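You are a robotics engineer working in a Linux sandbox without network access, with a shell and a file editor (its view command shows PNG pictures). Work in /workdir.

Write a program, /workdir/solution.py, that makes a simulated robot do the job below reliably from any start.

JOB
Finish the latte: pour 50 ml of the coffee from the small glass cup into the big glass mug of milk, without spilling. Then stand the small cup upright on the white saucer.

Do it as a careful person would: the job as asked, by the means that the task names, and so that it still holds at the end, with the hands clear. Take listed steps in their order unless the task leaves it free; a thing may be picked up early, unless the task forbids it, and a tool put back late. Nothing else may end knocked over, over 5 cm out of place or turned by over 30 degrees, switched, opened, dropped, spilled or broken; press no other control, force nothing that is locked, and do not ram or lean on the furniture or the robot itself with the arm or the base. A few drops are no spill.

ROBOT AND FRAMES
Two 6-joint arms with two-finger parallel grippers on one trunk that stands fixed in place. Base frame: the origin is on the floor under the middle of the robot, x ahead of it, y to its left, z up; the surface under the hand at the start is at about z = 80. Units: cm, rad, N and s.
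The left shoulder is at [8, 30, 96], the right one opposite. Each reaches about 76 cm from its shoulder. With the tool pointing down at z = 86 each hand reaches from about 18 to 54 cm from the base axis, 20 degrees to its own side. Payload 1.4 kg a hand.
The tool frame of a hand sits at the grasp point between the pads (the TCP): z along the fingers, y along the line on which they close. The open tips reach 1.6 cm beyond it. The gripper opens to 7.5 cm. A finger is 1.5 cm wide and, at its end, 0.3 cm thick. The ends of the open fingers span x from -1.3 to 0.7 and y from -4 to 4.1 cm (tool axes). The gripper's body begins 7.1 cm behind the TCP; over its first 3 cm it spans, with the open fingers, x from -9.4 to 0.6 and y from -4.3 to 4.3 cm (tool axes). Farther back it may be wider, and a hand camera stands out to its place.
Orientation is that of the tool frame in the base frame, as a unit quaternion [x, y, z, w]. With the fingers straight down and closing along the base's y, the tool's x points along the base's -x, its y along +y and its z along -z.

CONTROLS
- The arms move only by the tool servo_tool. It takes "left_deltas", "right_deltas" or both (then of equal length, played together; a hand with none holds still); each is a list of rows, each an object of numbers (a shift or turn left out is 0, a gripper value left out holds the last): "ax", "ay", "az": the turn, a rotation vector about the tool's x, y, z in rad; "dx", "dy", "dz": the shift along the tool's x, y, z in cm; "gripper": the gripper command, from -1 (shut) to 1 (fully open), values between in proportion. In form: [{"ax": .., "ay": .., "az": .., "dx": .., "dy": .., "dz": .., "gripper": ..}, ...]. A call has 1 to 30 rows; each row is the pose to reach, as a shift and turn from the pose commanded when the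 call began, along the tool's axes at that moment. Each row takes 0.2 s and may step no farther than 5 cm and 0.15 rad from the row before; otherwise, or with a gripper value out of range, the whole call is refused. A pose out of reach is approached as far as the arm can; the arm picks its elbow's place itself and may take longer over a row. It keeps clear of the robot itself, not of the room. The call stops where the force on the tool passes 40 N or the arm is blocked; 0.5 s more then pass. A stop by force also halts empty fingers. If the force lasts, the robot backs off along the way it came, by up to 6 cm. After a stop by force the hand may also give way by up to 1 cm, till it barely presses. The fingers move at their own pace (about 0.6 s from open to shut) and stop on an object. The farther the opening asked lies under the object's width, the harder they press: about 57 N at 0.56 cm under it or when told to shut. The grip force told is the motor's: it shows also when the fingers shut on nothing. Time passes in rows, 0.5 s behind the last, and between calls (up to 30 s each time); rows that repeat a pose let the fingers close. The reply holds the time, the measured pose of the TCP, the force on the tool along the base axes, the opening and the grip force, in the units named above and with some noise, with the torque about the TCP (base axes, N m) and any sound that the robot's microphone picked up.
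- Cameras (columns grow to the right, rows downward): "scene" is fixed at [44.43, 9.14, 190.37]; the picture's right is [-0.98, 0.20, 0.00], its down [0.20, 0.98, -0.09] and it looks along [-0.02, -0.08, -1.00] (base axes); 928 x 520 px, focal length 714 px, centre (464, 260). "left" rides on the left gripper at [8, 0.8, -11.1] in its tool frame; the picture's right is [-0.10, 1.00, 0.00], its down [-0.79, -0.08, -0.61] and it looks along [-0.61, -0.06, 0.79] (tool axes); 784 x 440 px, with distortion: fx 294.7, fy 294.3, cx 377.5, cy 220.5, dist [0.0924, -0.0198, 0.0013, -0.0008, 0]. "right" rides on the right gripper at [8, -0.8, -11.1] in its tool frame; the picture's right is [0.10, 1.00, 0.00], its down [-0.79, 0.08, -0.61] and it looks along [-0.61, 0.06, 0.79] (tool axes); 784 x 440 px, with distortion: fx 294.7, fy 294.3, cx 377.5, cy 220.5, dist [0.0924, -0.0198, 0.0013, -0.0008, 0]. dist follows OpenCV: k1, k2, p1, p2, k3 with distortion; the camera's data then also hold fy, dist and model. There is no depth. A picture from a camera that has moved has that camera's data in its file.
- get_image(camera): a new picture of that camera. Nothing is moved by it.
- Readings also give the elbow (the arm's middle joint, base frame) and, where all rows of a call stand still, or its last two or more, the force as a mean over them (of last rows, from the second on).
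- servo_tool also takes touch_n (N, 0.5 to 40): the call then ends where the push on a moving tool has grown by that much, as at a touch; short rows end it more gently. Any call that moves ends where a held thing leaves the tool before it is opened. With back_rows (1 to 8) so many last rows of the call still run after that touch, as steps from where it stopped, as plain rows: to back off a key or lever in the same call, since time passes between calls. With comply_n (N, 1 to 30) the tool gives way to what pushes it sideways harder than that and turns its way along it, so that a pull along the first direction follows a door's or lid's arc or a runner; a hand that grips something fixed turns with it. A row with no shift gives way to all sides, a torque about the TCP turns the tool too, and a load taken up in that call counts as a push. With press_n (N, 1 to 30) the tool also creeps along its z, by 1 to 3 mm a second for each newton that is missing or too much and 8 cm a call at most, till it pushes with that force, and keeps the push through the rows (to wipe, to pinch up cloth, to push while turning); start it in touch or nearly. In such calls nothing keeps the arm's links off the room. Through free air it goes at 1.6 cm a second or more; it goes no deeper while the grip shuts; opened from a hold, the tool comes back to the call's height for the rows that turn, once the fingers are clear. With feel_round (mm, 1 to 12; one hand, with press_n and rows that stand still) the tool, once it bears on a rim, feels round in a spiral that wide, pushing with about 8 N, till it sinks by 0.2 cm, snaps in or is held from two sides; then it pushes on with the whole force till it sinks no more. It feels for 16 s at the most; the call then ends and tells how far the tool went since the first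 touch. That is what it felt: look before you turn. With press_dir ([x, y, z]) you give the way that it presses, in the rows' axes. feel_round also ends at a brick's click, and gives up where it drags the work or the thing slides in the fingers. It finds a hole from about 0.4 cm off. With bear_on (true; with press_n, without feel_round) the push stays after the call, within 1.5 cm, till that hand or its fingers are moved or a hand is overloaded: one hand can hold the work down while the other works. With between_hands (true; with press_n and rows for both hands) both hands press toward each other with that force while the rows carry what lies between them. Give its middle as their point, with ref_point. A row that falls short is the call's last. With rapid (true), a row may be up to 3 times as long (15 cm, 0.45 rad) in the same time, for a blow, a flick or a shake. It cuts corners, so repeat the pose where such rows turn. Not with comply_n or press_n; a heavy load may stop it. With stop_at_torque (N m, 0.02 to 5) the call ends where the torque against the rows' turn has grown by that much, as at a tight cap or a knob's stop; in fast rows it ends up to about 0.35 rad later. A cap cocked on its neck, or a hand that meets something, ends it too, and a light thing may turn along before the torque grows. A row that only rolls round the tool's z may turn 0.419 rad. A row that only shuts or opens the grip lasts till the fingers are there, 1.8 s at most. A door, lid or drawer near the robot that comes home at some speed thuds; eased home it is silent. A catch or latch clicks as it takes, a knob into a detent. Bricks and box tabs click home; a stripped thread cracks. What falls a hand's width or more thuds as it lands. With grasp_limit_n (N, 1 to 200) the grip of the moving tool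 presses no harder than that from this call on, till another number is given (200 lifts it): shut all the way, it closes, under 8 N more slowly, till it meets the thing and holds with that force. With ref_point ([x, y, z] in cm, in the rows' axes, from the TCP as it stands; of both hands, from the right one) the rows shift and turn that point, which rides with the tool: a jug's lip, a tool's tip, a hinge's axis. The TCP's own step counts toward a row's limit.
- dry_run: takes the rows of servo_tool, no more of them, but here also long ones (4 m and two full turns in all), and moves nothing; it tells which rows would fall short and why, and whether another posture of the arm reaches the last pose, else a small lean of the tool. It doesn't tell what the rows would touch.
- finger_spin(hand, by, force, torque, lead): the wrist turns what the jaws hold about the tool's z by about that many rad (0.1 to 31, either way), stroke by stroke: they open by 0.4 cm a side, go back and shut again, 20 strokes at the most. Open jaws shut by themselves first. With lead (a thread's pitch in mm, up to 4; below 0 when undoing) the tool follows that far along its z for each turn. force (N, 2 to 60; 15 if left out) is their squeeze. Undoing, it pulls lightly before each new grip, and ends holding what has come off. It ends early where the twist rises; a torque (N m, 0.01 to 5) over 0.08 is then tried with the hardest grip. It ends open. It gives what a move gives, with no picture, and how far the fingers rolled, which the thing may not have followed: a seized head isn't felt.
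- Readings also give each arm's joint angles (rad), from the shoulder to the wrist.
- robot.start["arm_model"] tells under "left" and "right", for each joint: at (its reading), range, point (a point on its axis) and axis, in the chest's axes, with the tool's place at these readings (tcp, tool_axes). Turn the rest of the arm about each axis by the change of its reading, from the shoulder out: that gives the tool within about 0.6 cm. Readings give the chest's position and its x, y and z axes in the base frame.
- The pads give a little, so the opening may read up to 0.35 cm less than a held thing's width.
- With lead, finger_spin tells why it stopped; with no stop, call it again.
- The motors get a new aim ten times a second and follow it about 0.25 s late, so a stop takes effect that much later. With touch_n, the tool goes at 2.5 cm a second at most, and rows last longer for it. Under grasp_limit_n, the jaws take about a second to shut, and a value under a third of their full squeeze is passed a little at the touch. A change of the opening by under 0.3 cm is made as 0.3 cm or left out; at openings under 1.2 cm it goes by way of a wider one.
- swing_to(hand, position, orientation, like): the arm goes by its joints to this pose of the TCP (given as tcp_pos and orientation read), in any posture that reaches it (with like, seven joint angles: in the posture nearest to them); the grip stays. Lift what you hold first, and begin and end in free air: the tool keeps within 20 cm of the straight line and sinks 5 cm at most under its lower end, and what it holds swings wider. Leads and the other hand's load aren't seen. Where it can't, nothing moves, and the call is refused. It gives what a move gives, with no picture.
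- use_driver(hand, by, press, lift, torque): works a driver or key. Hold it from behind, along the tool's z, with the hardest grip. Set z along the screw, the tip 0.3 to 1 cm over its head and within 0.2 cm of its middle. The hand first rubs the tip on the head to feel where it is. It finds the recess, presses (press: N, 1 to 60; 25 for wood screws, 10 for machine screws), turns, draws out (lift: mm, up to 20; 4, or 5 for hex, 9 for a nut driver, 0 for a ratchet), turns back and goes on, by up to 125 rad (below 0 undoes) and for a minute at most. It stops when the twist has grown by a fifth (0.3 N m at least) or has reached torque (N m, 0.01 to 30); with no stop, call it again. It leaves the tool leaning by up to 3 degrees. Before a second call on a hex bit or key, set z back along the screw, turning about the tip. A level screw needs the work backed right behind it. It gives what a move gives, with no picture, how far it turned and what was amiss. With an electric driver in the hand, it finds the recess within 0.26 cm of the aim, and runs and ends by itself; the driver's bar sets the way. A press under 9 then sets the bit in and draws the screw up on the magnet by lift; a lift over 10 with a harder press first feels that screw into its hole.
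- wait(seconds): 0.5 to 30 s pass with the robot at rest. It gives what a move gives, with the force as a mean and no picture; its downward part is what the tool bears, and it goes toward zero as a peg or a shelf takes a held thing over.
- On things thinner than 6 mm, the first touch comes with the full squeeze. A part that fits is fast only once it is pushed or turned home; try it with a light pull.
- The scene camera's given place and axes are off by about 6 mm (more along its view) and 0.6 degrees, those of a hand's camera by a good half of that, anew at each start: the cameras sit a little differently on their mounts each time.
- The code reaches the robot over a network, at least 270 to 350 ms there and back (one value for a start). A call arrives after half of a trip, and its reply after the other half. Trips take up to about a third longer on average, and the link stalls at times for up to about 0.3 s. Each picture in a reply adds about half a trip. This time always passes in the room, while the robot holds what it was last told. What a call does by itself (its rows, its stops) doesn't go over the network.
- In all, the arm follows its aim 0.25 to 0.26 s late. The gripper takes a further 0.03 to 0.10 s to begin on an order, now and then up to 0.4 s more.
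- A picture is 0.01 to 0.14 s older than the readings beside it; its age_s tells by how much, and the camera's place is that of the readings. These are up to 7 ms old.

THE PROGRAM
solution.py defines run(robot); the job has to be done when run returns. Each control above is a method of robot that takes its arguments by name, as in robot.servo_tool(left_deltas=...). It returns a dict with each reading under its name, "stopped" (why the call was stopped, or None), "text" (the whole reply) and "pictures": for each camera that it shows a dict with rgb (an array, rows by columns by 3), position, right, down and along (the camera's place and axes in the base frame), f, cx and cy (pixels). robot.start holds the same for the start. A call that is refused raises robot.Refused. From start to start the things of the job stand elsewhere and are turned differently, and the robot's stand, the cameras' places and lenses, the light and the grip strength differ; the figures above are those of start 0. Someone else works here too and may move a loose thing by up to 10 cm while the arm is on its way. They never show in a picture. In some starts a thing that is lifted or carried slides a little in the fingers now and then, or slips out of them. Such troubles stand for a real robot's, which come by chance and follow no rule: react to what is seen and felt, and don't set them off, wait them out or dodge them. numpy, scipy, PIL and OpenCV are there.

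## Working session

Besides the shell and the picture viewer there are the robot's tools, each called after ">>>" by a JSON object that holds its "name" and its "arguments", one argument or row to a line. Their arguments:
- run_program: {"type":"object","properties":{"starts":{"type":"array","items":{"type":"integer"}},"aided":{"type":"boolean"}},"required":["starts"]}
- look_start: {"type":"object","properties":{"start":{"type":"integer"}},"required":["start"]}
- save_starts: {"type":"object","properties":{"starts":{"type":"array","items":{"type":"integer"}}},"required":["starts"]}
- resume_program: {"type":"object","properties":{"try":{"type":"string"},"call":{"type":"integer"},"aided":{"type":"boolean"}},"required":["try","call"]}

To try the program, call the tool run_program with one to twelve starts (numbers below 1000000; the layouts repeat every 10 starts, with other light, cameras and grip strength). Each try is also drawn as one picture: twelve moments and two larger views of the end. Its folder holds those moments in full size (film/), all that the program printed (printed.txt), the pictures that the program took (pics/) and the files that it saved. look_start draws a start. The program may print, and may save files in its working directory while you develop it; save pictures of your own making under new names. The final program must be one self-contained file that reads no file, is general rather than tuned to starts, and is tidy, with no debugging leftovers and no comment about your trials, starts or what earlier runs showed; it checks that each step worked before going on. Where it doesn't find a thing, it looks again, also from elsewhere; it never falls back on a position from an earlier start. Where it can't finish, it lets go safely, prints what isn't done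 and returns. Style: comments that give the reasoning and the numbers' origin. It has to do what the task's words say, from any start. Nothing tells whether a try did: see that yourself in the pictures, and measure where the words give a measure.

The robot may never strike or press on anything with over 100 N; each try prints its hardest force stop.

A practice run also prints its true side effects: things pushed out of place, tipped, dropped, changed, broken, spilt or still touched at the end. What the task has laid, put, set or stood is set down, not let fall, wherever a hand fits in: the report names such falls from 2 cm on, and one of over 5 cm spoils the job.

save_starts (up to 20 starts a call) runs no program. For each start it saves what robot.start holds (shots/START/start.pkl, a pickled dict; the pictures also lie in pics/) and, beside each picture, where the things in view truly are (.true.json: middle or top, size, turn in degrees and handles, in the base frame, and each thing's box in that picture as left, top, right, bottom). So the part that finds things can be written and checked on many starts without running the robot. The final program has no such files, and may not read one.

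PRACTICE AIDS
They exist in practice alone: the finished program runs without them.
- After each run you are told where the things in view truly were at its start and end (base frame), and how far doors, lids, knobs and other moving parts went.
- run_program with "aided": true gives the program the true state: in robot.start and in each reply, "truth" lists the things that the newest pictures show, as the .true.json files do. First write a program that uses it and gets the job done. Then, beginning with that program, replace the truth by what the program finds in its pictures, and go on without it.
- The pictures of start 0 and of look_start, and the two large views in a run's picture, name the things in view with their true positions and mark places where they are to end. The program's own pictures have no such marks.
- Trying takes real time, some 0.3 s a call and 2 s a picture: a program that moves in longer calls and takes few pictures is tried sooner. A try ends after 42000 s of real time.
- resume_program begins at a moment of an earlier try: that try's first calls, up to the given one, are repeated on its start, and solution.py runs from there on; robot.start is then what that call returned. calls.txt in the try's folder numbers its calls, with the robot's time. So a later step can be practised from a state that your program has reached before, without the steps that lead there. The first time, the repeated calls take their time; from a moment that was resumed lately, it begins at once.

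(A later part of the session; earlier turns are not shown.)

>>> {"name": "run_program", "arguments": {
  "starts": [106,107,108,109,110,100],
  "aided": false
}}

```text
start 106: the program ran to its end; ended at 359 s after 151 calls; force stops 0; side effects: none; picture: runs/023_start106/film.png
truly, at the start (base frame, cm): small glass cup middle [42.7, 10.4, 83.8], turned 118.0 degrees; double-wall glass mug middle [58.3, 20.1, 85.2], turned -59.0 degrees; saucer middle [58.8, -11.1, 81.0], turned -120.0 degrees; steam machine drip tray middle [64.2, 53.3, 82.8], turned -55.0 degrees; steam machine brew button middle [63.8, 49.7, 103.1], slid to -0.0 (shut 0.0, open 0.2); steam wand middle [67.1, 50.8, 94.0], turned to 0.0 degrees (shut 0.0, open 72.0); folding cup shelf middle [60.1, 57.9, 94.5], turned to 92.0 degrees (shut 0.0, open 92.0); cup size dial middle [63.2, 49.5, 106.3], turned to -50.0 degrees (shut -50.0, open 50.0); decaf coffee capsule middle [77.4, -36.6, 81.8], turned 55.0 degrees; dark coffee capsule middle [78.3, -27.1, 81.8], turned -38.0 degrees; steam machine power switch middle [74.2, 53.2, 87.3], turned to 22.0 degrees (shut -22.0, open 22.0); milk thermometer middle [77.9, 34.0, 81.2], turned 103.0 degrees; mild coffee capsule middle [82.7, -31.9, 81.8], turned 104.0 degrees; decaf coffee capsule middle [82.3, -36.8, 81.8], turned -180.0 degrees; dark coffee capsule middle [82.8, -27.5, 81.8], turned 62.0 degrees; wooden capsule tray middle [82.5, -34.5, 80.9], turned -93.0 degrees
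truly, at the end (base frame, cm): small glass cup middle [60.3, -9.8, 84.4], turned 45.0 degrees; double-wall glass mug middle [58.3, 20.1, 85.2], turned -59.0 degrees; saucer middle [58.8, -11.1, 81.0], turned -120.0 degrees; cup size dial middle [63.2, 49.5, 106.3], turned to -50.0 degrees (shut -50.0, open 50.0); steam machine brew button middle [63.8, 49.7, 103.1], slid to -0.0 (shut 0.0, open 0.2); folding cup shelf middle [60.1, 57.9, 94.5], turned to 92.0 degrees (shut 0.0, open 92.0); used vanilla coffee capsule middle [61.7, 43.7, 81.4], turned -86.0 degrees; steam wand middle [67.1, 50.8, 94.0], turned to 0.0 degrees (shut 0.0, open 72.0); steam machine drip tray middle [64.2, 53.3, 82.8], turned -55.0 degrees
truly, parts that move: steam machine brew button slides from 0 (shut) to 2 (open) mm: -0 at the start, -0 to -0 on the way, -0 at the end; steam wand turns from 0 (shut) to 72 (open) degrees: 0 at the start, 0 to 0 on the way, 0 at the end; folding cup shelf turns from 0 (shut) to 92 (open) degrees: 92 at the start, 92 to 92 on the way, 92 at the end; cup size dial turns from -50 (shut) to 50 (open) degrees: -50 at the start, -50 to -50 on the way, -50 at the end; steam machine power switch turns from -22 (shut) to 22 (open) degrees: 22 at the start, 22 to 22 on the way, 22 at the end; frother button slides from 0 (shut) to 2 (open) mm: -0 at the start, -0 to -0 on the way, -0 at the end; milk spout turns from 0 (shut) to 75 (open) degrees: 0 at the start, 0 to 0 on the way, 0 at the end; froth dial turns from -60 (shut) to 60 (open) degrees: 60 at the start, 60 to 60 on the way, 60 at the end
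the cup has slid in the fingers; taking it anew
27.4 ml poured, 41.7 ml left in the cup
49.3 ml poured, 19.9 ml left in the cup

start 107: the program ran to its end; ended at 362 s after 159 calls; force stops 0; side effects: none; picture: runs/023_start107/film.png
truly, at the start (base frame, cm): small glass cup middle [34.7, 5.9, 83.8], turned -121.0 degrees; double-wall glass mug middle [59.5, 3.9, 85.2], turned 120.0 degrees; saucer middle [57.5, -19.5, 81.0], turned 104.0 degrees; used vanilla coffee capsule middle [61.7, 38.7, 81.4], turned -86.0 degrees; steam machine drip tray middle [64.2, 48.3, 82.8], turned -55.0 degrees; folding cup shelf middle [60.1, 52.9, 94.5], turned to 92.0 degrees (shut 0.0, open 92.0); steam machine brew button middle [63.8, 44.7, 103.1], slid to -0.0 (shut 0.0, open 0.2); steam wand middle [67.1, 45.8, 94.0], turned to 0.0 degrees (shut 0.0, open 72.0); cup size dial middle [63.2, 44.5, 106.3], turned to -50.0 degrees (shut -50.0, open 50.0); dark coffee capsule middle [78.3, -32.1, 81.8], turned -38.0 degrees; decaf coffee capsule middle [77.4, -41.6, 81.8], turned 55.0 degrees; steam machine capsule lid middle [67.7, 50.8, 110.5], turned to -0.0 degrees (shut 0.0, open 100.0); milk thermometer middle [77.9, 29.0, 81.2], turned 103.0 degrees; dark coffee capsule middle [82.8, -32.5, 81.8], turned 62.0 degrees; mild coffee capsule middle [82.7, -36.9, 81.8], turned 104.0 degrees; wooden capsule tray middle [82.5, -39.5, 80.9], turned -93.0 degrees
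truly, at the end (base frame, cm): small glass cup middle [57.5, -19.4, 84.4], turned -169.0 degrees; double-wall glass mug middle [59.5, 3.9, 85.2], turned 120.0 degrees; saucer middle [57.5, -19.5, 81.0], turned 104.0 degrees; folding cup shelf middle [60.1, 52.9, 94.5], turned to 92.0 degrees (shut 0.0, open 92.0); cup size dial middle [63.2, 44.5, 106.3], turned to -50.0 degrees (shut -50.0, open 50.0); steam machine brew button middle [63.8, 44.7, 103.1], slid to -0.0 (shut 0.0, open 0.2); used vanilla coffee capsule middle [61.7, 38.7, 81.4], turned -86.0 degrees; steam wand middle [67.1, 45.8, 94.0], turned to 0.0 degrees (shut 0.0, open 72.0); steam machine drip tray middle [64.2, 48.3, 82.8], turned -55.0 degrees; steam machine capsule lid middle [67.7, 50.8, 110.5], turned to -0.0 degrees (shut 0.0, open 100.0)
truly, parts that move: folding cup shelf turns from 0 (shut) to 92 (open) degrees: 92 at the start, 92 to 92 on the way, 92 at the end; steam machine brew button slides from 0 (shut) to 2 (open) mm: -0 at the start, -0 to -0 on the way, -0 at the end; steam wand turns from 0 (shut) to 72 (open) degrees: 0 at the start, 0 to 0 on the way, 0 at the end; cup size dial turns from -50 (shut) to 50 (open) degrees: -50 at the start, -50 to -50 on the way, -50 at the end; steam machine capsule lid turns from 0 (shut) to 100 (open) degrees: -0 at the start, -0 to -0 on the way, -0 at the end; milk spout turns from 0 (shut) to 75 (open) degrees: 0 at the start, 0 to 0 on the way, 0 at the end; frother button slides from 0 (shut) to 2 (open) mm: -0 at the start, -0 to -0 on the way, -0 at the end; latte machine capsule lid turns from 0 (shut) to 85 (open) degrees: -0 at the start, -0 to -0 on the way, -0 at the end
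the cup has slid in the fingers; taking it anew
33.2 ml poured, 36.3 ml left in the cup
50.6 ml poured, 18.9 ml left in the cup

start 108: the program ran to its end; ended at 172 s after 75 calls; force stops 0; side effects: none; picture: runs/023_start108/film.png
truly, at the start (base frame, cm): small glass cup middle [34.1, 21.6, 83.8], turned 170.0 degrees; double-wall glass mug middle [52.0, 25.1, 85.2], turned 155.0 degrees; saucer middle [55.8, -12.1, 81.0], turned 15.0 degrees; used vanilla coffee capsule middle [51.7, 43.7, 81.4], turned -86.0 degrees; steam wand middle [57.1, 50.8, 94.0], turned to 0.0 degrees (shut 0.0, open 72.0); steam machine drip tray middle [54.2, 53.3, 82.8], turned -55.0 degrees; steam machine brew button middle [53.8, 49.7, 103.1], slid to -0.0 (shut 0.0, open 0.2); decaf coffee capsule middle [67.4, -36.6, 81.8], turned 55.0 degrees; dark coffee capsule middle [68.3, -27.1, 81.8], turned -38.0 degrees; cup size dial middle [53.2, 49.5, 106.3], turned to -50.0 degrees (shut -50.0, open 50.0); folding cup shelf middle [50.1, 57.9, 94.5], turned to 92.0 degrees (shut 0.0, open 92.0); milk thermometer middle [67.9, 34.0, 81.2], turned 103.0 degrees; steam machine power switch middle [64.2, 53.2, 87.3], turned to 22.0 degrees (shut -22.0, open 22.0); mild coffee capsule middle [72.7, -31.9, 81.8], turned 104.0 degrees; dark coffee capsule middle [72.8, -27.5, 81.8], turned 62.0 degrees; decaf coffee capsule middle [72.3, -36.8, 81.8], turned -180.0 degrees
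truly, at the end (base frame, cm): small glass cup middle [55.2, -11.9, 84.4], turned 146.0 degrees; double-wall glass mug middle [52.0, 25.1, 85.2], turned 156.0 degrees; saucer middle [55.8, -12.1, 81.0], turned 15.0 degrees; cup size dial middle [53.2, 49.5, 106.3], turned to -50.0 degrees (shut -50.0, open 50.0); steam machine brew button middle [53.8, 49.7, 103.1], slid to -0.0 (shut 0.0, open 0.2); folding cup shelf middle [50.1, 57.9, 94.5], turned to 92.0 degrees (shut 0.0, open 92.0); used vanilla coffee capsule middle [51.7, 43.7, 81.4], turned -86.0 degrees; steam wand middle [57.1, 50.8, 94.0], turned to 0.0 degrees (shut 0.0, open 72.0); steam machine drip tray middle [54.2, 53.3, 82.8], turned -55.0 degrees; steam machine capsule lid middle [57.7, 55.8, 110.5], turned to -0.0 degrees (shut 0.0, open 100.0); steam machine power switch middle [64.2, 53.2, 87.3], turned to 22.0 degrees (shut -22.0, open 22.0); decaf coffee capsule middle [67.4, -36.6, 81.8], turned 55.0 degrees; steam espresso machine middle [66.4, 61.8, 95.6], turned -55.0 degrees; steam lever middle [62.1, 67.3, 103.0], turned to -0.0 degrees (shut 0.0, open 70.0); dark coffee capsule middle [68.3, -27.1, 81.8], turned -38.0 degrees; milk thermometer middle [67.9, 34.0, 81.2], turned 103.0 degrees
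truly, parts that move: steam wand turns from 0 (shut) to 72 (open) degrees: 0 at the start, 0 to 0 on the way, 0 at the end; steam machine brew button slides from 0 (shut) to 2 (open) mm: -0 at the start, -0 to -0 on the way, -0 at the end; cup size dial turns from -50 (shut) to 50 (open) degrees: -50 at the start, -50 to -50 on the way, -50 at the end; folding cup shelf turns from 0 (shut) to 92 (open) degrees: 92 at the start, 92 to 92 on the way, 92 at the end; steam machine power switch turns from -22 (shut) to 22 (open) degrees: 22 at the start, 22 to 22 on the way, 22 at the end; steam machine capsule lid turns from 0 (shut) to 100 (open) degrees: -0 at the start, -0 to -0 on the way, -0 at the end; steam lever turns from 0 (shut) to 70 (open) degrees: -0 at the start, -0 to -0 on the way, -0 at the end; frother button slides from 0 (shut) to 2 (open) mm: -0 at the start, -0 to -0 on the way, -0 at the end
34.1 ml poured, 35.0 ml left in the cup
51.0 ml poured, 18.1 ml left in the cup

start 109: the program ran to its end; ended at 245 s after 105 calls; force stops 0; side effects: none; picture: runs/023_start109/film.png
truly, at the start (base frame, cm): small glass cup middle [42.0, 9.4, 83.8], turned 99.0 degrees; double-wall glass mug middle [58.1, 27.3, 85.2], turned 39.0 degrees; saucer middle [62.4, -14.9, 81.0], turned 20.0 degrees; used vanilla coffee capsule middle [61.7, 43.7, 81.4], turned -86.0 degrees; steam machine drip tray middle [64.2, 53.3, 82.8], turned -55.0 degrees; steam machine brew button middle [63.8, 49.7, 103.1], slid to -0.0 (shut 0.0, open 0.2); steam wand middle [67.1, 50.8, 94.0], turned to 0.0 degrees (shut 0.0, open 72.0); folding cup shelf middle [60.1, 57.9, 94.5], turned to 92.0 degrees (shut 0.0, open 92.0); cup size dial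 middle [63.2, 49.5, 106.3], turned to -50.0 degrees (shut -50.0, open 50.0); decaf coffee capsule middle [77.4, -36.6, 81.8], turned 55.0 degrees; dark coffee capsule middle [78.3, -27.1, 81.8], turned -38.0 degrees; steam machine power switch middle [74.2, 53.2, 87.3], turned to 22.0 degrees (shut -22.0, open 22.0); milk thermometer middle [77.9, 34.0, 81.2], turned 103.0 degrees; mild coffee capsule middle [82.7, -31.9, 81.8], turned 104.0 degrees; decaf coffee capsule middle [82.3, -36.8, 81.8], turned -180.0 degrees; dark coffee capsule middle [82.8, -27.5, 81.8], turned 62.0 degrees
truly, at the end (base frame, cm): small glass cup middle [64.0, -14.0, 84.4], turned 36.0 degrees; double-wall glass mug middle [58.1, 27.3, 85.2], turned 39.0 degrees; saucer middle [62.4, -14.9, 81.0], turned 20.0 degrees; cup size dial middle [63.2, 49.5, 106.3], turned to -50.0 degrees (shut -50.0, open 50.0); steam machine brew button middle [63.8, 49.7, 103.1], slid to -0.0 (shut 0.0, open 0.2); folding cup shelf middle [60.1, 57.9, 94.5], turned to 92.0 degrees (shut 0.0, open 92.0); used vanilla coffee capsule middle [61.7, 43.7, 81.4], turned -86.0 degrees; steam wand middle [67.1, 50.8, 94.0], turned to 0.0 degrees (shut 0.0, open 72.0); steam machine drip tray middle [64.2, 53.3, 82.8], turned -55.0 degrees; steam machine capsule lid middle [67.7, 55.8, 110.5], turned to -0.0 degrees (shut 0.0, open 100.0)
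truly, parts that move: steam machine brew button slides from 0 (shut) to 2 (open) mm: -0 at the start, -0 to -0 on the way, -0 at the end; steam wand turns from 0 (shut) to 72 (open) degrees: 0 at the start, 0 to 0 on the way, 0 at the end; folding cup shelf turns from 0 (shut) to 92 (open) degrees: 92 at the start, 92 to 92 on the way, 92 at the end; cup size dial turns from -50 (shut) to 50 (open) degrees: -50 at the start, -50 to -50 on the way, -50 at the end; steam machine power switch turns from -22 (shut) to 22 (open) degrees: 22 at the start, 22 to 22 on the way, 22 at the end; steam machine capsule lid turns from 0 (shut) to 100 (open) degrees: -0 at the start, -0 to -0 on the way, -0 at the end; milk spout turns from 0 (shut) to 75 (open) degrees: 0 at the start, 0 to 0 on the way, 0 at the end; frother button slides from 0 (shut) to 2 (open) mm: -0 at the start, -0 to -0 on the way, -0 at the end
29.5 ml poured, 40.4 ml left in the cup
49.1 ml poured, 20.8 ml left in the cup

start 110: the program ran to its end; ended at 405 s after 184 calls; force stops 0; side effects: none; picture: runs/023_start110/film.png
truly, at the start (base frame, cm): small glass cup middle [45.3, 0.2, 83.8], turned -109.0 degrees; double-wall glass mug middle [58.7, 19.1, 85.2], turned 153.0 degrees; saucer middle [59.1, -19.7, 81.0], turned 74.0 degrees; used vanilla coffee capsule middle [61.7, 38.7, 81.4], turned -86.0 degrees; steam machine drip tray middle [64.2, 48.3, 82.8], turned -55.0 degrees; folding cup shelf middle [60.1, 52.9, 94.5], turned to 92.0 degrees (shut 0.0, open 92.0); steam wand middle [67.1, 45.8, 94.0], turned to 0.0 degrees (shut 0.0, open 72.0); dark coffee capsule middle [78.3, -32.1, 81.8], turned -38.0 degrees; decaf coffee capsule middle [77.4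, -41.6, 81.8], turned 55.0 degrees; milk thermometer middle [77.9, 29.0, 81.2], turned 103.0 degrees; dark coffee capsule middle [82.8, -32.5, 81.8], turned 62.0 degrees; mild coffee capsule middle [82.7, -36.9, 81.8], turned 104.0 degrees; wooden capsule tray middle [82.5, -39.5, 80.9], turned -93.0 degrees; decaf coffee capsule middle [82.3, -41.8, 81.8], turned -180.0 degrees
truly, at the end (base frame, cm): small glass cup middle [58.7, -20.0, 84.4], turned -154.0 degrees; double-wall glass mug middle [58.7, 19.1, 85.2], turned 153.0 degrees; saucer middle [59.1, -19.7, 81.0], turned 74.0 degrees; used vanilla coffee capsule middle [61.7, 38.7, 81.4], turned -86.0 degrees; steam machine drip tray middle [64.2, 48.3, 82.8], turned -55.0 degrees
truly, parts that move: folding cup shelf turns from 0 (shut) to 92 (open) degrees: 92 at the start, 92 to 92 on the way, 92 at the end; steam wand turns from 0 (shut) to 72 (open) degrees: 0 at the start, 0 to 0 on the way, 0 at the end; milk spout turns from 0 (shut) to 75 (open) degrees: 0 at the start, 0 to 0 on the way, 0 at the end; frother button slides from 0 (shut) to 2 (open) mm: -0 at the start, -0 to -0 on the way, -0 at the end; froth dial turns from -60 (shut) to 60 (open) degrees: 60 at the start, 60 to 60 on the way, 60 at the end; latte machine capsule lid turns from 0 (shut) to 85 (open) degrees: -0 at the start, -0 to -0 on the way, -0 at the end; espresso button slides from 0 (shut) to 2 (open) mm: -0 at the start, -0 to -0 on the way, -0 at the end; steam machine brew button slides from 0 (shut) to 2 (open) mm: -0 at the start, -0 to -0 on the way, -0 at the end
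the cup has slid in the fingers; taking it anew
the cup has slid in the fingers; taking it anew
34.4 ml poured, 34.9 ml left in the cup
49.9 ml poured, 19.4 ml left in the cup

start 100: the program ran to its end; ended at 280 s after 124 calls; force stops 0; side effects: none; picture: runs/023_start100/film.png
truly, at the start (base frame, cm): small glass cup middle [45.3, 0.2, 83.8], turned -109.0 degrees; double-wall glass mug middle [58.7, 19.1, 85.2], turned 153.0 degrees; saucer middle [59.1, -19.7, 81.0], turned 74.0 degrees; used vanilla coffee capsule middle [61.7, 38.7, 81.4], turned -86.0 degrees; folding cup shelf middle [60.1, 52.9, 94.5], turned to 92.0 degrees (shut 0.0, open 92.0); steam machine drip tray middle [64.2, 48.3, 82.8], turned -55.0 degrees; steam machine brew button middle [63.8, 44.7, 103.1], slid to -0.0 (shut 0.0, open 0.2); steam wand middle [67.1, 45.8, 94.0], turned to 0.0 degrees (shut 0.0, open 72.0); cup size dial middle [63.2, 44.5, 106.3], turned to -50.0 degrees (shut -50.0, open 50.0); steam machine power switch middle [74.2, 48.2, 87.3], turned to 22.0 degrees (shut -22.0, open 22.0); dark coffee capsule middle [78.3, -32.1, 81.8], turned -38.0 degrees; decaf coffee capsule middle [77.4, -41.6, 81.8], turned 55.0 degrees; milk thermometer middle [77.9, 29.0, 81.2], turned 103.0 degrees; dark coffee capsule middle [82.8, -32.5, 81.8], turned 62.0 degrees; mild coffee capsule middle [82.7, -36.9, 81.8], turned 104.0 degrees; wooden capsule tray middle [82.5, -39.5, 80.9], turned -93.0 degrees
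truly, at the end (base frame, cm): small glass cup middle [58.7, -19.8, 84.4], turned -148.0 degrees; double-wall glass mug middle [58.7, 19.1, 85.2], turned 153.0 degrees; saucer middle [59.1, -19.7, 81.0], turned 74.0 degrees; folding cup shelf middle [60.1, 52.9, 94.5], turned to 92.0 degrees (shut 0.0, open 92.0); cup size dial middle [63.2, 44.5, 106.3], turned to -50.0 degrees (shut -50.0, open 50.0); steam machine brew button middle [63.8, 44.7, 103.1], slid to -0.0 (shut 0.0, open 0.2); used vanilla coffee capsule middle [61.7, 38.7, 81.4], turned -86.0 degrees; steam wand middle [67.1, 45.8, 94.0], turned to 0.0 degrees (shut 0.0, open 72.0); steam machine drip tray middle [64.2, 48.3, 82.8], turned -55.0 degrees; steam machine power switch middle [74.2, 48.2, 87.3], turned to 22.0 degrees (shut -22.0, open 22.0)
truly, parts that move: folding cup shelf turns from 0 (shut) to 92 (open) degrees: 92 at the start, 92 to 92 on the way, 92 at the end; steam machine brew button slides from 0 (shut) to 2 (open) mm: -0 at the start, -0 to -0 on the way, -0 at the end; steam wand turns from 0 (shut) to 72 (open) degrees: 0 at the start, 0 to 0 on the way, 0 at the end; cup size dial turns from -50 (shut) to 50 (open) degrees: -50 at the start, -50 to -50 on the way, -50 at the end; steam machine power switch turns from -22 (shut) to 22 (open) degrees: 22 at the start, 22 to 22 on the way, 22 at the end; milk spout turns from 0 (shut) to 75 (open) degrees: 0 at the start, 0 to 0 on the way, 0 at the end; frother button slides from 0 (shut) to 2 (open) mm: -0 at the start, -0 to -0 on the way, -0 at the end; froth dial turns from -60 (shut) to 60 (open) degrees: 60 at the start, 60 to 60 on the way, 60 at the end
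28.2 ml poured, 43.2 ml left in the cup
50.4 ml poured, 21.0 ml left in the cup
```

```bash
cd /workdir/dev && python3 sum.py 023 | cut -c1-220 | grep -v TILT; python3 area.py 023; cd ..; for s in 106 107 110; do echo "--- $s"; grep -E "grip<|lift<pick_up \[|SEE_HELD|CHOOSE|release" runs/023_start$s/log.txt | grep -v "set_down<lift \[" | cut -c1-130 | head -24; done
```

```text
== 023_start100 279.6 s
  scores {'approach': (9, 0.61, 0.72), 'see_held_cup': (22, 0.51, 0.67), 'aim': (4, 0.61, 0.66), 'put_on_saucer': (2, 0.83, 0.86)}
   left -81 handle rel -27 | right 64 handle rel -172
   levels 21:69.5 23:71.4 25:71.0 32:72.1 36:73.4 39:44.9 41:43.2 43:42.8 47:44.9 50:21.0 52:21.2 54:20.8 99:21.4 101:19.9 103:12.9
   tcp in cup x -0.4 0.04 z 3.04 3.38 rot 8.5
   set_down steps .........|......| surveys 7
== 023_start106 357.8 s
  scores {'approach': (10, 0.6, 0.69), 'see_held_cup': (24, 0.38, 0.69), 'aim': (2, 0.67, 0.67), 'put_on_saucer': (2, 0.86, 0.87)}
   left -72 handle rel -174 | left -67 handle rel -176 | right 100 handle rel 23
   levels 18:69.1 20:69.1 22:63.9 55:69.9 57:68.7 59:69.1 63:68.0 65:71.1 68:40.9 70:41.8 72:41.7 74:42.7 77:20.3 79:19.3 81:19.9 121:20.5 123:14.1 125:11.8
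   tcp in cup x -0.15 0.35 z 3.2 4.74 rot 10.2
   set_down steps ..........|.........|.......| surveys 8
== 023_start107 361.7 s
  scores {'approach': (13, 0.63, 0.71), 'see_held_cup': (25, 0.32, 0.69), 'aim': (3, 0.55, 0.62), 'put_on_saucer': (2, 0.82, 0.85)}
   left -93 handle rel -21 | left -93 handle rel -24 | right 96 handle rel -174
   levels 22:68.0 24:69.1 26:68.0 60:68.7 62:70.2 64:69.9 68:69.9 72:71.5 75:36.4 77:36.3 79:34.4 81:35.6 84:19.8 86:18.4 88:18.9 131:17.7 133:101.4 135:20.8
   tcp in cup x -0.34 0.16 z 2.67 5.26 rot 3.7
   set_down steps ..........|..........|......| surveys 8
== 023_start108 171.6 s
  scores {'approach': (4, 0.52, 0.64), 'see_held_cup': (16, 0.57, 0.7), 'aim': (3, 0.6, 0.62), 'put_on_saucer': (2, 0.83, 0.85)}
   left -16 handle rel -176
   levels 22:68.7 24:69.5 26:69.1 30:69.1 34:71.9 37:35.0 39:35.2 41:33.4 43:34.9 46:18.1 48:18.4 50:10.4
   tcp in cup x -0.32 0.06 z 3.39 3.54 rot 1.7
   set_down steps .......| surveys 4
== 023_start109 244.7 s
  scores {'approach': (7, 0.63, 0.7), 'see_held_cup': (21, 0.57, 0.7), 'aim': (3, 0.61, 0.66), 'put_on_saucer': (2, 0.84, 0.85)}
   left -78 handle rel 180 | right 74 handle rel 22
   levels 18:69.5 20:69.9 22:70.2 25:69.9 29:70.8 32:41.1 34:40.4 36:40.3 38:41.0 41:21.1 43:20.6 45:20.8 81:19.2 83:22.4 85:16.2
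   tcp in cup x -0.15 0.31 z 3.32 3.47 rot 2.4
   set_down steps .........|......| surveys 7
== 023_start110 404.2 s
  scores {'approach': (16, 0.61, 0.69), 'see_held_cup': (28, 0.16, 0.71), 'aim': (4, 0.57, 0.65), 'put_on_saucer': (2, 0.78, 0.86)}
   left -76 handle rel -32 | left -71 handle rel -31 | left -71 handle rel -31 | right 59 handle rel -173
   levels 26:67.7 28:68.7 30:75.5 61:70.3 63:63.5 90:68.4 92:69.1 94:69.5 98:70.6 102:72.7 105:35.3 107:34.9 109:32.8 113:36.3 116:20.4 118:19.4 120:18.3 158:22.7 160:22.7 162:23.3
   tcp in cup x -0.14 0.41 z 3.18 6.3 rot 4.1
   set_down steps ...........|...|.........|.......| surveys 9
023 100:0.7 106:0.0 107:0.8 108:0.0 109:0.0 110:0.4 mean 0.32
--- 106
   8.9 CHOOSE_GRASP ('left', -72, 'handle rel', -174)
  39.9 # 16 left 1 grip<pick_up<pour<_p [43.36, 8.65, 83.41] w 5.22 15.2 F [-2.4, 1.7, 0.4] 
  41.2 # 17 left 2 grip<pick_up<pour<_p [43.36, 8.64, 83.41] w 5.18 52.2 F [-1.8, 0.3, 0.0] 
  41.2 SEE_HELD_CUP ('tcp in cup', [0.09, 0.01, 3.2], 'rot', [0.4, 2.9, 0.2])
  45.6 # 19 left 6 move<lift<pick_up [42.71, 8.89, 85.88] w 5.18 52.6 F [0.9, -0.1, -5.2] 
  45.6 SEE_HELD_CUP ('tcp in cup', [0.12, -0.03, 3.24], 'rot', [0.4, 3.1, 0.2])
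  51.4 # 21 left 12 move<lift<pick_up [42.55, 8.93, 98.28] w 5.33 54.2 F [1.4, -0.3, -2.7] 
  51.4 SEE_HELD_CUP ('tcp in cup', [0.27, -0.12, 4.74], 'rot', [-0.0, 9.7, 0.1])
  62.2 SEE_HELD_CUP ('tcp in cup', [0.26, -0.12, 4.73], 'rot', [-0.1, 10.2, 0.1])
  76.0 # 34 left 1 release<set_down<lift<pick_up [42.68, 8.36, 84.85] w 7.49 0.0 F [-0.1, 0.0, -1.1] 
  85.3 CHOOSE_GRASP ('left', -67, 'handle rel', -176)
 121.0 # 53 left 1 grip<pick_up<pour<_p [42.65, 8.55, 83.6] w 5.26 10.2 F [1.4, -1.6, -0.6] 
 122.3 # 54 left 2 grip<pick_up<pour<_p [42.62, 8.51, 83.6] w 5.22 51.0 F [4.7, -0.7, -0.4] 
 122.3 SEE_HELD_CUP ('tcp in cup', [-0.07, -0.09, 3.3], 'rot', [0.5, 2.0, 0.1])
 126.5 # 56 left 6 move<lift<pick_up [41.74, 8.82, 86.48] w 5.22 51.7 F [-0.3, 0.4, -4.2] 
 126.5 SEE_HELD_CUP ('tcp in cup', [-0.05, -0.11, 3.3], 'rot', [0.6, 2.1, 0.1])
 132.1 # 58 left 12 move<lift<pick_up [41.65, 8.91, 98.26] w 5.22 51.4 F [0.4, -0.4, -5.4] 
 132.1 SEE_HELD_CUP ('tcp in cup', [-0.06, -0.12, 3.31], 'rot', [0.5, 2.2, 0.1])
 145.5 SEE_HELD_CUP ('tcp in cup', [-0.04, -0.1, 3.31], 'rot', [0.2, 2.3, 0.1])
 150.7 SEE_HELD_CUP ('tcp in cup', [0.26, -0.09, 3.3], 'rot', [0.1, 1.1, 0.1])
 161.6 SEE_HELD_CUP ('tcp in cup', [0.25, -0.09, 3.31], 'rot', [0.2, 0.8, 0.1])
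 165.6 SEE_HELD_CUP ('tcp in cup', [0.26, -0.11, 3.32], 'rot', [-0.0, 0.9, 0.1])
 169.8 SEE_HELD_CUP ('tcp in cup', [0.18, -0.12, 3.31], 'rot', [-0.2, 2.7, 0.1])
 175.0 SEE_HELD_CUP ('tcp in cup', [0.26, -0.11, 3.28], 'rot', [-0.0, 2.8, 0.1])
--- 107
   8.4 CHOOSE_GRASP ('left', -93, 'handle rel', -21)
  44.5 # 20 left 1 grip<pick_up<pour<_p [35.78, 7.6, 82.86] w 5.27 8.8 F [-1.8, -1.2, 0.2] 
  45.6 # 21 left 2 grip<pick_up<pour<_p [35.78, 7.61, 82.87] w 5.21 51.8 F [2.5, -1.4, -0.1] 
  45.6 SEE_HELD_CUP ('tcp in cup', [0.05, 0.04, 3.51], 'rot', [-0.6, -1.6, -0.0])
  50.0 # 23 left 6 move<lift<pick_up [35.34, 7.78, 86.25] w 5.21 51.2 F [-0.1, 0.2, -4.5] 
  50.0 SEE_HELD_CUP ('tcp in cup', [0.07, 0.06, 3.55], 'rot', [-0.6, -1.7, -0.0])
  55.5 # 25 left 12 move<lift<pick_up [35.53, 7.97, 98.24] w 5.39 53.5 F [-0.1, 0.0, -3.1] 
  55.5 SEE_HELD_CUP ('tcp in cup', [0.16, 0.07, 5.24], 'rot', [-1.0, -3.4, -0.0])
  66.1 SEE_HELD_CUP ('tcp in cup', [0.16, 0.06, 5.26], 'rot', [-0.9, -3.7, -0.0])
  78.9 # 38 left 1 release<set_down<lift<pick_up [35.53, 8.01, 84.65] w 7.47 0.0 F [1.6, 0.8, -1.0] 
  89.2 CHOOSE_GRASP ('left', -93, 'handle rel', -24)
 125.9 # 58 left 1 grip<pick_up<pour<_p [35.58, 8.48, 82.64] w 5.27 7.2 F [-0.2, -0.8, 0.0] 
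 127.1 # 59 left 2 grip<pick_up<pour<_p [35.59, 8.5, 82.64] w 5.18 50.2 F [-0.2, -0.8, 0.1] 
 127.1 SEE_HELD_CUP ('tcp in cup', [-0.13, 0.03, 3.32], 'rot', [-0.5, -0.3, -0.2])
 131.1 # 61 left 6 move<lift<pick_up [35.11, 8.83, 85.89] w 5.18 50.5 F [0.3, -0.3, -4.0] 
 131.1 SEE_HELD_CUP ('tcp in cup', [-0.13, 0.06, 3.33], 'rot', [-0.5, -0.3, -0.2])
 136.6 # 63 left 12 move<lift<pick_up [35.17, 9.04, 98.25] w 5.18 50.1 F [-0.5, -0.5, -4.2] 
 136.6 SEE_HELD_CUP ('tcp in cup', [-0.15, 0.08, 3.34], 'rot', [-0.5, -0.2, -0.2])
 148.9 SEE_HELD_CUP ('tcp in cup', [-0.17, 0.03, 2.67], 'rot', [-0.1, 1.0, -0.2])
 157.9 SEE_HELD_CUP ('tcp in cup', [-0.23, 0.03, 2.68], 'rot', [-0.0, 1.3, -0.2])
 162.3 SEE_HELD_CUP ('tcp in cup', [-0.26, 0.03, 2.7], 'rot', [0.1, 1.5, -0.2])
 172.3 SEE_HELD_CUP ('tcp in cup', [-0.27, 0.05, 2.69], 'rot', [0.2, 1.8, -0.2])
 176.1 SEE_HELD_CUP ('tcp in cup', [-0.27, 0.04, 2.67], 'rot', [0.2, 2.1, -0.2])
 179.9 SEE_HELD_CUP ('tcp in cup', [-0.25, 0.05, 2.67], 'rot', [-0.0, 2.0, -0.2])
--- 110
   8.4 CHOOSE_GRASP ('left', -76, 'handle rel', -32)
  47.7 # 24 left 1 grip<pick_up<pour<_p [46.53, 1.24, 82.85] w 5.29 15.1 F [2.9, -1.9, -0.2] 
  49.0 # 25 left 2 grip<pick_up<pour<_p [46.51, 1.23, 82.85] w 5.27 56.7 F [2.6, -1.9, 0.1] 
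  49.0 SEE_HELD_CUP ('tcp in cup', [0.04, -0.12, 3.18], 'rot', [-0.3, -0.3, 0.0])
  53.0 # 27 left 6 move<lift<pick_up [45.82, 1.61, 85.62] w 5.27 55.6 F [0.0, 0.3, -3.6] 
  53.0 SEE_HELD_CUP ('tcp in cup', [0.09, -0.11, 3.22], 'rot', [-0.2, -0.4, 0.0])
  58.5 # 29 left 12 move<lift<pick_up [45.68, 1.81, 98.24] w 5.41 57.1 F [-1.7, 0.6, -4.4] 
  58.5 SEE_HELD_CUP ('tcp in cup', [0.31, -0.05, 6.3], 'rot', [1.0, -2.4, 0.0])
  69.8 SEE_HELD_CUP ('tcp in cup', [0.32, -0.07, 6.3], 'rot', [1.1, -2.7, 0.0])
  83.5 # 43 left 1 release<set_down<lift<pick_up [44.98, 2.19, 85.75] w 7.5 0.1 F [0.4, -0.1, -2.4] 
  93.0 CHOOSE_GRASP ('left', -71, 'handle rel', -31)
 123.4 # 59 left 1 grip<pick_up<pour<_p [44.95, 2.19, 82.91] w 5.29 9.8 F [-1.5, 0.7, 2.0] 
 125.1 # 60 left 2 grip<pick_up<pour<_p [44.96, 2.19, 82.91] w 5.22 55.2 F [-1.8, 1.3, 1.4] 
 125.1 SEE_HELD_CUP ('tcp in cup', [0.16, -0.15, 3.44], 'rot', [0.8, 0.4, 0.1])
 129.2 # 62 left 6 move<lift<pick_up [44.4, 2.55, 85.11] w 5.36 57.3 F [0.9, 0.2, -3.4] 
 129.2 SEE_HELD_CUP ('tcp in cup', [0.41, -0.09, 5.43], 'rot', [-0.1, 4.1, 0.1])
 140.5 # 67 left 1 release<set_down<lift<pick_up [44.45, 2.27, 85.44] w 7.5 0.1 F [1.4, 0.2, -3.0] 
 149.4 CHOOSE_GRASP ('left', -71, 'handle rel', -31)
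 186.7 # 88 left 1 grip<pick_up<pour<_p [44.13, 3.15, 82.84] w 5.27 9.2 F [0.4, -0.6, 0.4] 
 187.9 # 89 left 2 grip<pick_up<pour<_p [44.13, 3.15, 82.83] w 5.24 55.0 F [-0.8, 0.0, 0.1] 
 187.9 SEE_HELD_CUP ('tcp in cup', [-0.14, -0.1, 3.26], 'rot', [-0.3, -0.1, 0.2])
 192.2 # 91 left 6 move<lift<pick_up [43.35, 3.57, 85.33] w 5.22 54.6 F [-0.4, -0.7, -5.4] 
 192.2 SEE_HELD_CUP ('tcp in cup', [-0.11, -0.11, 3.29], 'rot', [-0.2, -0.5, 0.2])
 197.6 # 93 left 13 move<lift<pick_up [43.16, 3.79, 98.25] w 5.22 54.6 F [-1.0, -1.1, -3.9] 
```

```bash
cd /workdir; for s in 107 110; do echo "--- $s"; tail -42 runs/023_start$s/log.txt | grep -v genexpr | cut -c1-150; done
```

```text
--- 107
 296.7 FIT 128 approach score 0.7 at [42.03, 1.35, 80.71] d [-0.02, 0.04, 0.02] lean [0.4, -0.4, 0.0] []
 300.6 # 129 right 1 grip<pick_up<serve<attempt [41.7, 0.95, 83.74] w 5.27 15.7 F [-0.2, -0.4, 0.5] 
 301.8 # 130 right 2 grip<pick_up<serve<attempt [41.75, 0.98, 83.74] w 5.24 52.9 F [2.5, 0.3, 1.3] 
 301.8 FIT 131 see_held_cup score 0.67 at [42.13, 1.38, 80.77] d [0.27, 0.04, 0.29] lean [0.3, 0.8, 0.0] []
 301.8 SEE_HELD_CUP ('tcp in cup', [-0.33, 0.32, 2.99], 'rot', [0.0, 1.1, -0.0])
 301.8 LEVEL 131 17.7 0.78
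 305.9 # 132 right 6 move<lift<pick_up [41.35, 0.7, 86.21] w 5.24 53.1 F [1.9, 0.3, -3.5] 
 305.9 FIT 133 see_held_cup score 0.69 at [41.68, 1.07, 83.24] d [0.07, 0.04, 0.02] lean [0.0, -0.3, 0.0] []
 305.9 SEE_HELD_CUP ('tcp in cup', [-0.34, 0.34, 2.98], 'rot', [0.1, 1.1, -0.0])
 305.9 LEVEL 133 101.4 0.70
 311.6 # 134 right 12 move<lift<pick_up [41.21, 0.53, 98.26] w 5.18 50.6 F [-0.2, 0.2, -2.1] 
 311.6 FIT 135 see_held_cup score 0.69 at [41.48, 0.72, 95.26] d [-0.03, -0.16, -0.02] lean [-0.0, 0.2, -0.0] []
 311.6 SEE_HELD_CUP ('tcp in cup', [-0.28, 0.33, 2.99], 'rot', [0.0, 1.1, -0.0])
 311.6 LEVEL 135 20.8 0.74
 317.6 # 137 left 3 move<park<survey [28.41, 43.45, 99.44] w 7.5 0.0 F [4.0, 0.8, 2.5] 
 324.4 # 138 right 30 move<carry<carry_high [33.62, -31.28, 98.17] w 5.18 50.6 F [2.5, -1.1, 0.7] 
 324.4 SURVEY [None, [60.4, 2.1, 80.0], [57.7, -19.8, 80.0], None]
 331.6 # 140 right 19 move<carry<carry_high [50.29, -21.58, 98.01] w 5.18 51.0 F [-4.0, -1.0, -2.7] 
 331.6 FIT 141 see_held_cup score 0.6 at [50.61, -21.76, 95.07] d [-0.0, 0.1, 0.04] lean [0.1, 0.3, -0.0] []
 331.6 SEE_HELD_CUP ('tcp in cup', [-0.29, 0.29, 2.97], 'rot', [-0.0, 1.0, -0.0])
 335.4 # 142 right 8 move<carry<put_on_saucer [51.37, -20.78, 90.68] w 5.18 51.2 F [0.7, -0.4, 0.5] 
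 336.5 # 143 right 2 move<carry<put_on_saucer [50.94, -20.95, 89.99] w 5.18 51.0 F [-0.2, 1.2, 0.7] 
 336.5 FIT 144 see_held_cup score 0.62 at [51.0, -21.27, 86.94] d [-0.29, -0.1, -0.08] lean [-0.9, 1.4, 0.0] []
 336.5 SEE_HELD_CUP ('tcp in cup', [-0.07, 0.3, 3.05], 'rot', [0.6, -0.5, -0.0])
 336.5 FIT 144 put_on_saucer score 0.85 at [58.06, -19.6, 83.21] d [-0.11, 0.24, 0.65] lean [-1.2, -2.7, 0.0] []
 340.3 # 145 right 5 move<carry<put_on_saucer [55.08, -19.84, 88.18] w 5.18 50.8 F [-0.4, -1.0, 0.2] 
 340.3 FIT 146 see_held_cup score 0.62 at [55.26, -20.11, 85.15] d [0.01, 0.05, 0.02] lean [-0.4, -0.1, -0.0] []
 340.3 SEE_HELD_CUP ('tcp in cup', [-0.08, 0.28, 3.05], 'rot', [0.7, -0.5, -0.0])
 340.3 FIT 146 put_on_saucer score 0.82 at [57.98, -19.4, 83.15] d [-0.08, 0.2, -0.06] lean [-0.6, -1.4, 0.0] []
 343.9 # 147 right 4 move<carry<put_on_saucer [57.91, -19.02, 86.97] w 5.18 50.7 F [-5.7, -2.1, -0.4] 
 345.1 # 148 right 2 move<set_down<put_on_saucer [58.3, -19.0, 86.87] w 5.18 50.8 F [-0.5, 0.2, 2.1] 
 346.3 # 149 right 2 move<set_down<put_on_saucer [57.68, -19.23, 85.96] w 5.18 50.7 F [4.0, 1.0, -0.2] 
 347.6 # 150 right 2 move<set_down<put_on_saucer [57.7, -19.16, 85.27] w 5.18 51.3 F [-2.0, -0.3, 0.4] 
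 348.8 # 151 right 2 move<set_down<put_on_saucer [57.89, -19.04, 84.72] w 5.18 50.9 F [-0.9, -0.1, 1.6] 
 350.0 # 152 right 2 move<set_down<put_on_saucer [58.18, -18.98, 84.73] w 5.18 51.3 F [-0.1, -0.2, 3.7] 
 351.1 # 153 right 2 move<set_down<put_on_saucer [58.2, -18.99, 84.81] w 5.18 50.8 F [-1.1, -0.6, -1.5] 
 352.4 # 154 right 1 release<set_down<put_on_saucer<serve [57.98, -19.09, 84.58] w 7.5 0.1 F [-0.9, 0.2, -2.0] 
 355.2 # 155 right 10 move<back_off<set_down [50.12, -20.59, 90.67] w 7.5 0.0 F [4.0, 0.6, -0.9] 
 357.1 # 156 right 5 move<rise<back_off [49.67, -20.7, 97.69] w 7.5 0.1 F [-0.8, -1.5, -2.7] 
 358.5 # 157 left 3 move<park<survey [31.14, 38.59, 99.3] w 7.5 0.1 F [-3.1, 0.7, -3.7] 
 361.7 # 158 right 12 move<park<survey [32.29, -38.81, 99.6] w 7.5 0.1 F [-1.4, 1.5, -1.5] 
 361.7 SURVEY [[58.9, -19.2, 80.6], [60.7, 2.7, 80.0], [57.7, -19.8, 80.0], -168.0]
--- 110
 347.6 # 154 right 6 move<approach<pick_up [41.11, -0.99, 84.15] w 7.5 0.1 F [-3.0, -2.2, 1.0] 
 347.6 FIT 155 approach score 0.64 at [41.28, -0.64, 80.61] d [0.12, -0.06, -0.24] lean [1.8, -0.9, -0.1] []
 351.7 # 156 right 1 grip<pick_up<serve<attempt [41.34, -0.76, 84.36] w 5.36 16.3 F [-0.2, -1.2, 0.6] 
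 353.4 # 157 right 2 grip<pick_up<serve<attempt [41.35, -0.77, 84.36] w 5.34 55.3 F [-1.6, -0.7, 1.1] 
 353.4 FIT 158 see_held_cup score 0.66 at [41.54, -0.73, 80.59] d [0.02, -0.34, -0.23] lean [-0.2, 0.1, 0.0] []
 353.4 SEE_HELD_CUP ('tcp in cup', [-0.02, 0.27, 3.76], 'rot', [-0.2, 2.1, -0.3])
 353.4 LEVEL 158 22.7 0.88
 357.5 # 159 right 6 move<lift<pick_up [40.8, -1.16, 86.73] w 5.34 55.2 F [0.4, -0.5, -4.2] 
 357.5 FIT 160 see_held_cup score 0.7 at [40.89, -1.19, 82.95] d [0.02, 0.01, -0.0] lean [-0.1, 0.2, 0.0] []
 357.5 SEE_HELD_CUP ('tcp in cup', [-0.03, 0.27, 3.77], 'rot', [-0.3, 2.1, -0.3])
 357.5 LEVEL 160 22.7 0.94
 362.6 # 161 right 11 move<lift<pick_up [40.78, -1.17, 98.27] w 5.34 54.7 F [-1.4, -1.8, -5.0] 
 362.6 FIT 162 see_held_cup score 0.65 at [40.84, -1.21, 94.55] d [-0.02, 0.01, 0.05] lean [0.1, 0.2, -0.0] []
 362.6 SEE_HELD_CUP ('tcp in cup', [-0.03, 0.27, 3.74], 'rot', [-0.4, 2.0, -0.3])
 362.6 LEVEL 162 23.3 0.73
 362.6 SURVEY [None, [59.8, 17.1, 80.0], [58.6, -19.8, 80.0], None]
 372.6 # 164 right 22 move<carry<carry_high [51.24, -20.6, 99.48] w 5.31 53.3 F [-4.2, 0.4, -1.0] 
 372.6 FIT 165 see_held_cup score 0.57 at [51.3, -20.83, 95.81] d [-0.03, -0.02, 0.07] lean [-0.6, 0.3, 0.0] []
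 372.6 SEE_HELD_CUP ('tcp in cup', [-0.03, 0.26, 3.72], 'rot', [-0.1, 1.9, -0.3])
 376.4 # 166 right 8 move<carry<put_on_saucer [51.78, -20.19, 91.6] w 5.31 53.3 F [-0.6, -0.7, 1.1] 
 377.6 # 167 right 2 move<carry<put_on_saucer [51.19, -19.92, 90.81] w 5.31 53.5 F [2.6, 0.0, 0.4] 
 377.6 FIT 168 see_held_cup score 0.69 at [50.89, -20.27, 87.03] d [-0.36, -0.1, -0.07] lean [-0.7, 0.7, -0.0] []
 377.6 SEE_HELD_CUP ('tcp in cup', [0.3, 0.25, 3.79], 'rot', [0.4, 1.1, -0.3])
 377.6 FIT 168 put_on_saucer score 0.86 at [59.16, -19.49, 82.57] d [0.97, -0.57, -0.09] lean [2.8, -1.5, -0.0] []
 381.6 # 169 right 6 move<carry<put_on_saucer [56.39, -19.55, 88.07] w 5.31 53.2 F [-4.0, -1.4, 0.7] 
 382.8 # 170 right 2 move<carry<put_on_saucer [57.09, -19.76, 88.54] w 5.31 53.3 F [-4.6, -0.5, 0.7] 
 382.8 FIT 171 see_held_cup score 0.64 at [57.1, -19.91, 84.76] d [0.19, 0.05, 0.02] lean [0.3, -0.6, -0.0] []
 382.8 SEE_HELD_CUP ('tcp in cup', [0.23, 0.26, 3.78], 'rot', [0.4, 1.3, -0.3])
 382.8 FIT 171 put_on_saucer score 0.78 at [59.19, -19.96, 82.5] d [0.03, -0.48, -0.07] lean [1.4, -0.7, -0.0] []
 386.2 # 172 right 4 move<carry<put_on_saucer [59.34, -19.66, 87.21] w 5.31 53.2 F [-8.9, -1.6, 0.1] 
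 387.4 # 173 right 2 move<set_down<put_on_saucer [59.36, -19.73, 86.52] w 5.31 53.1 F [-3.4, 0.4, 0.3] 
 388.6 # 174 right 2 move<set_down<put_on_saucer [59.73, -19.67, 86.3] w 5.31 53.5 F [-0.5, 0.5, 1.5] 
 389.8 # 175 right 2 move<set_down<put_on_saucer [59.34, -19.77, 85.54] w 5.31 53.2 F [0.8, -0.2, 1.8] 
 391.1 # 176 right 2 move<set_down<put_on_saucer [59.3, -19.77, 84.87] w 5.31 54.0 F [-2.5, 0.3, 1.1] 
 392.3 # 177 right 2 move<set_down<put_on_saucer [59.69, -19.67, 84.87] w 5.31 53.6 F [-1.9, -0.2, 2.4] 
 393.5 # 178 right 2 move<set_down<put_on_saucer [59.74, -19.69, 84.86] w 5.31 53.4 F [0.1, 0.3, 2.6] 
 394.8 # 179 right 2 move<set_down<put_on_saucer [59.46, -19.77, 84.95] w 5.31 53.3 F [-0.6, 0.6, -2.8] 
 396.0 # 180 right 1 release<set_down<put_on_saucer<serve [59.2, -19.77, 84.74] w 7.5 0.1 F [0.5, 0.3, -2.7] 
 398.9 # 181 right 10 move<back_off<set_down [51.76, -21.41, 91.15] w 7.5 0.1 F [4.1, 1.1, -0.7] 
 400.8 # 182 right 5 move<rise<back_off [51.46, -21.53, 97.66] w 7.5 0.1 F [-0.2, 0.7, -3.2] 
 404.2 # 183 right 13 move<park<survey [32.05, -38.91, 99.5] w 7.5 0.1 F [-0.4, 0.8, -2.3] 
 404.2 SURVEY [[59.2, -19.8, 80.6], [59.8, 17.1, 80.0], [58.6, -19.8, 80.0], -153.0]
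```

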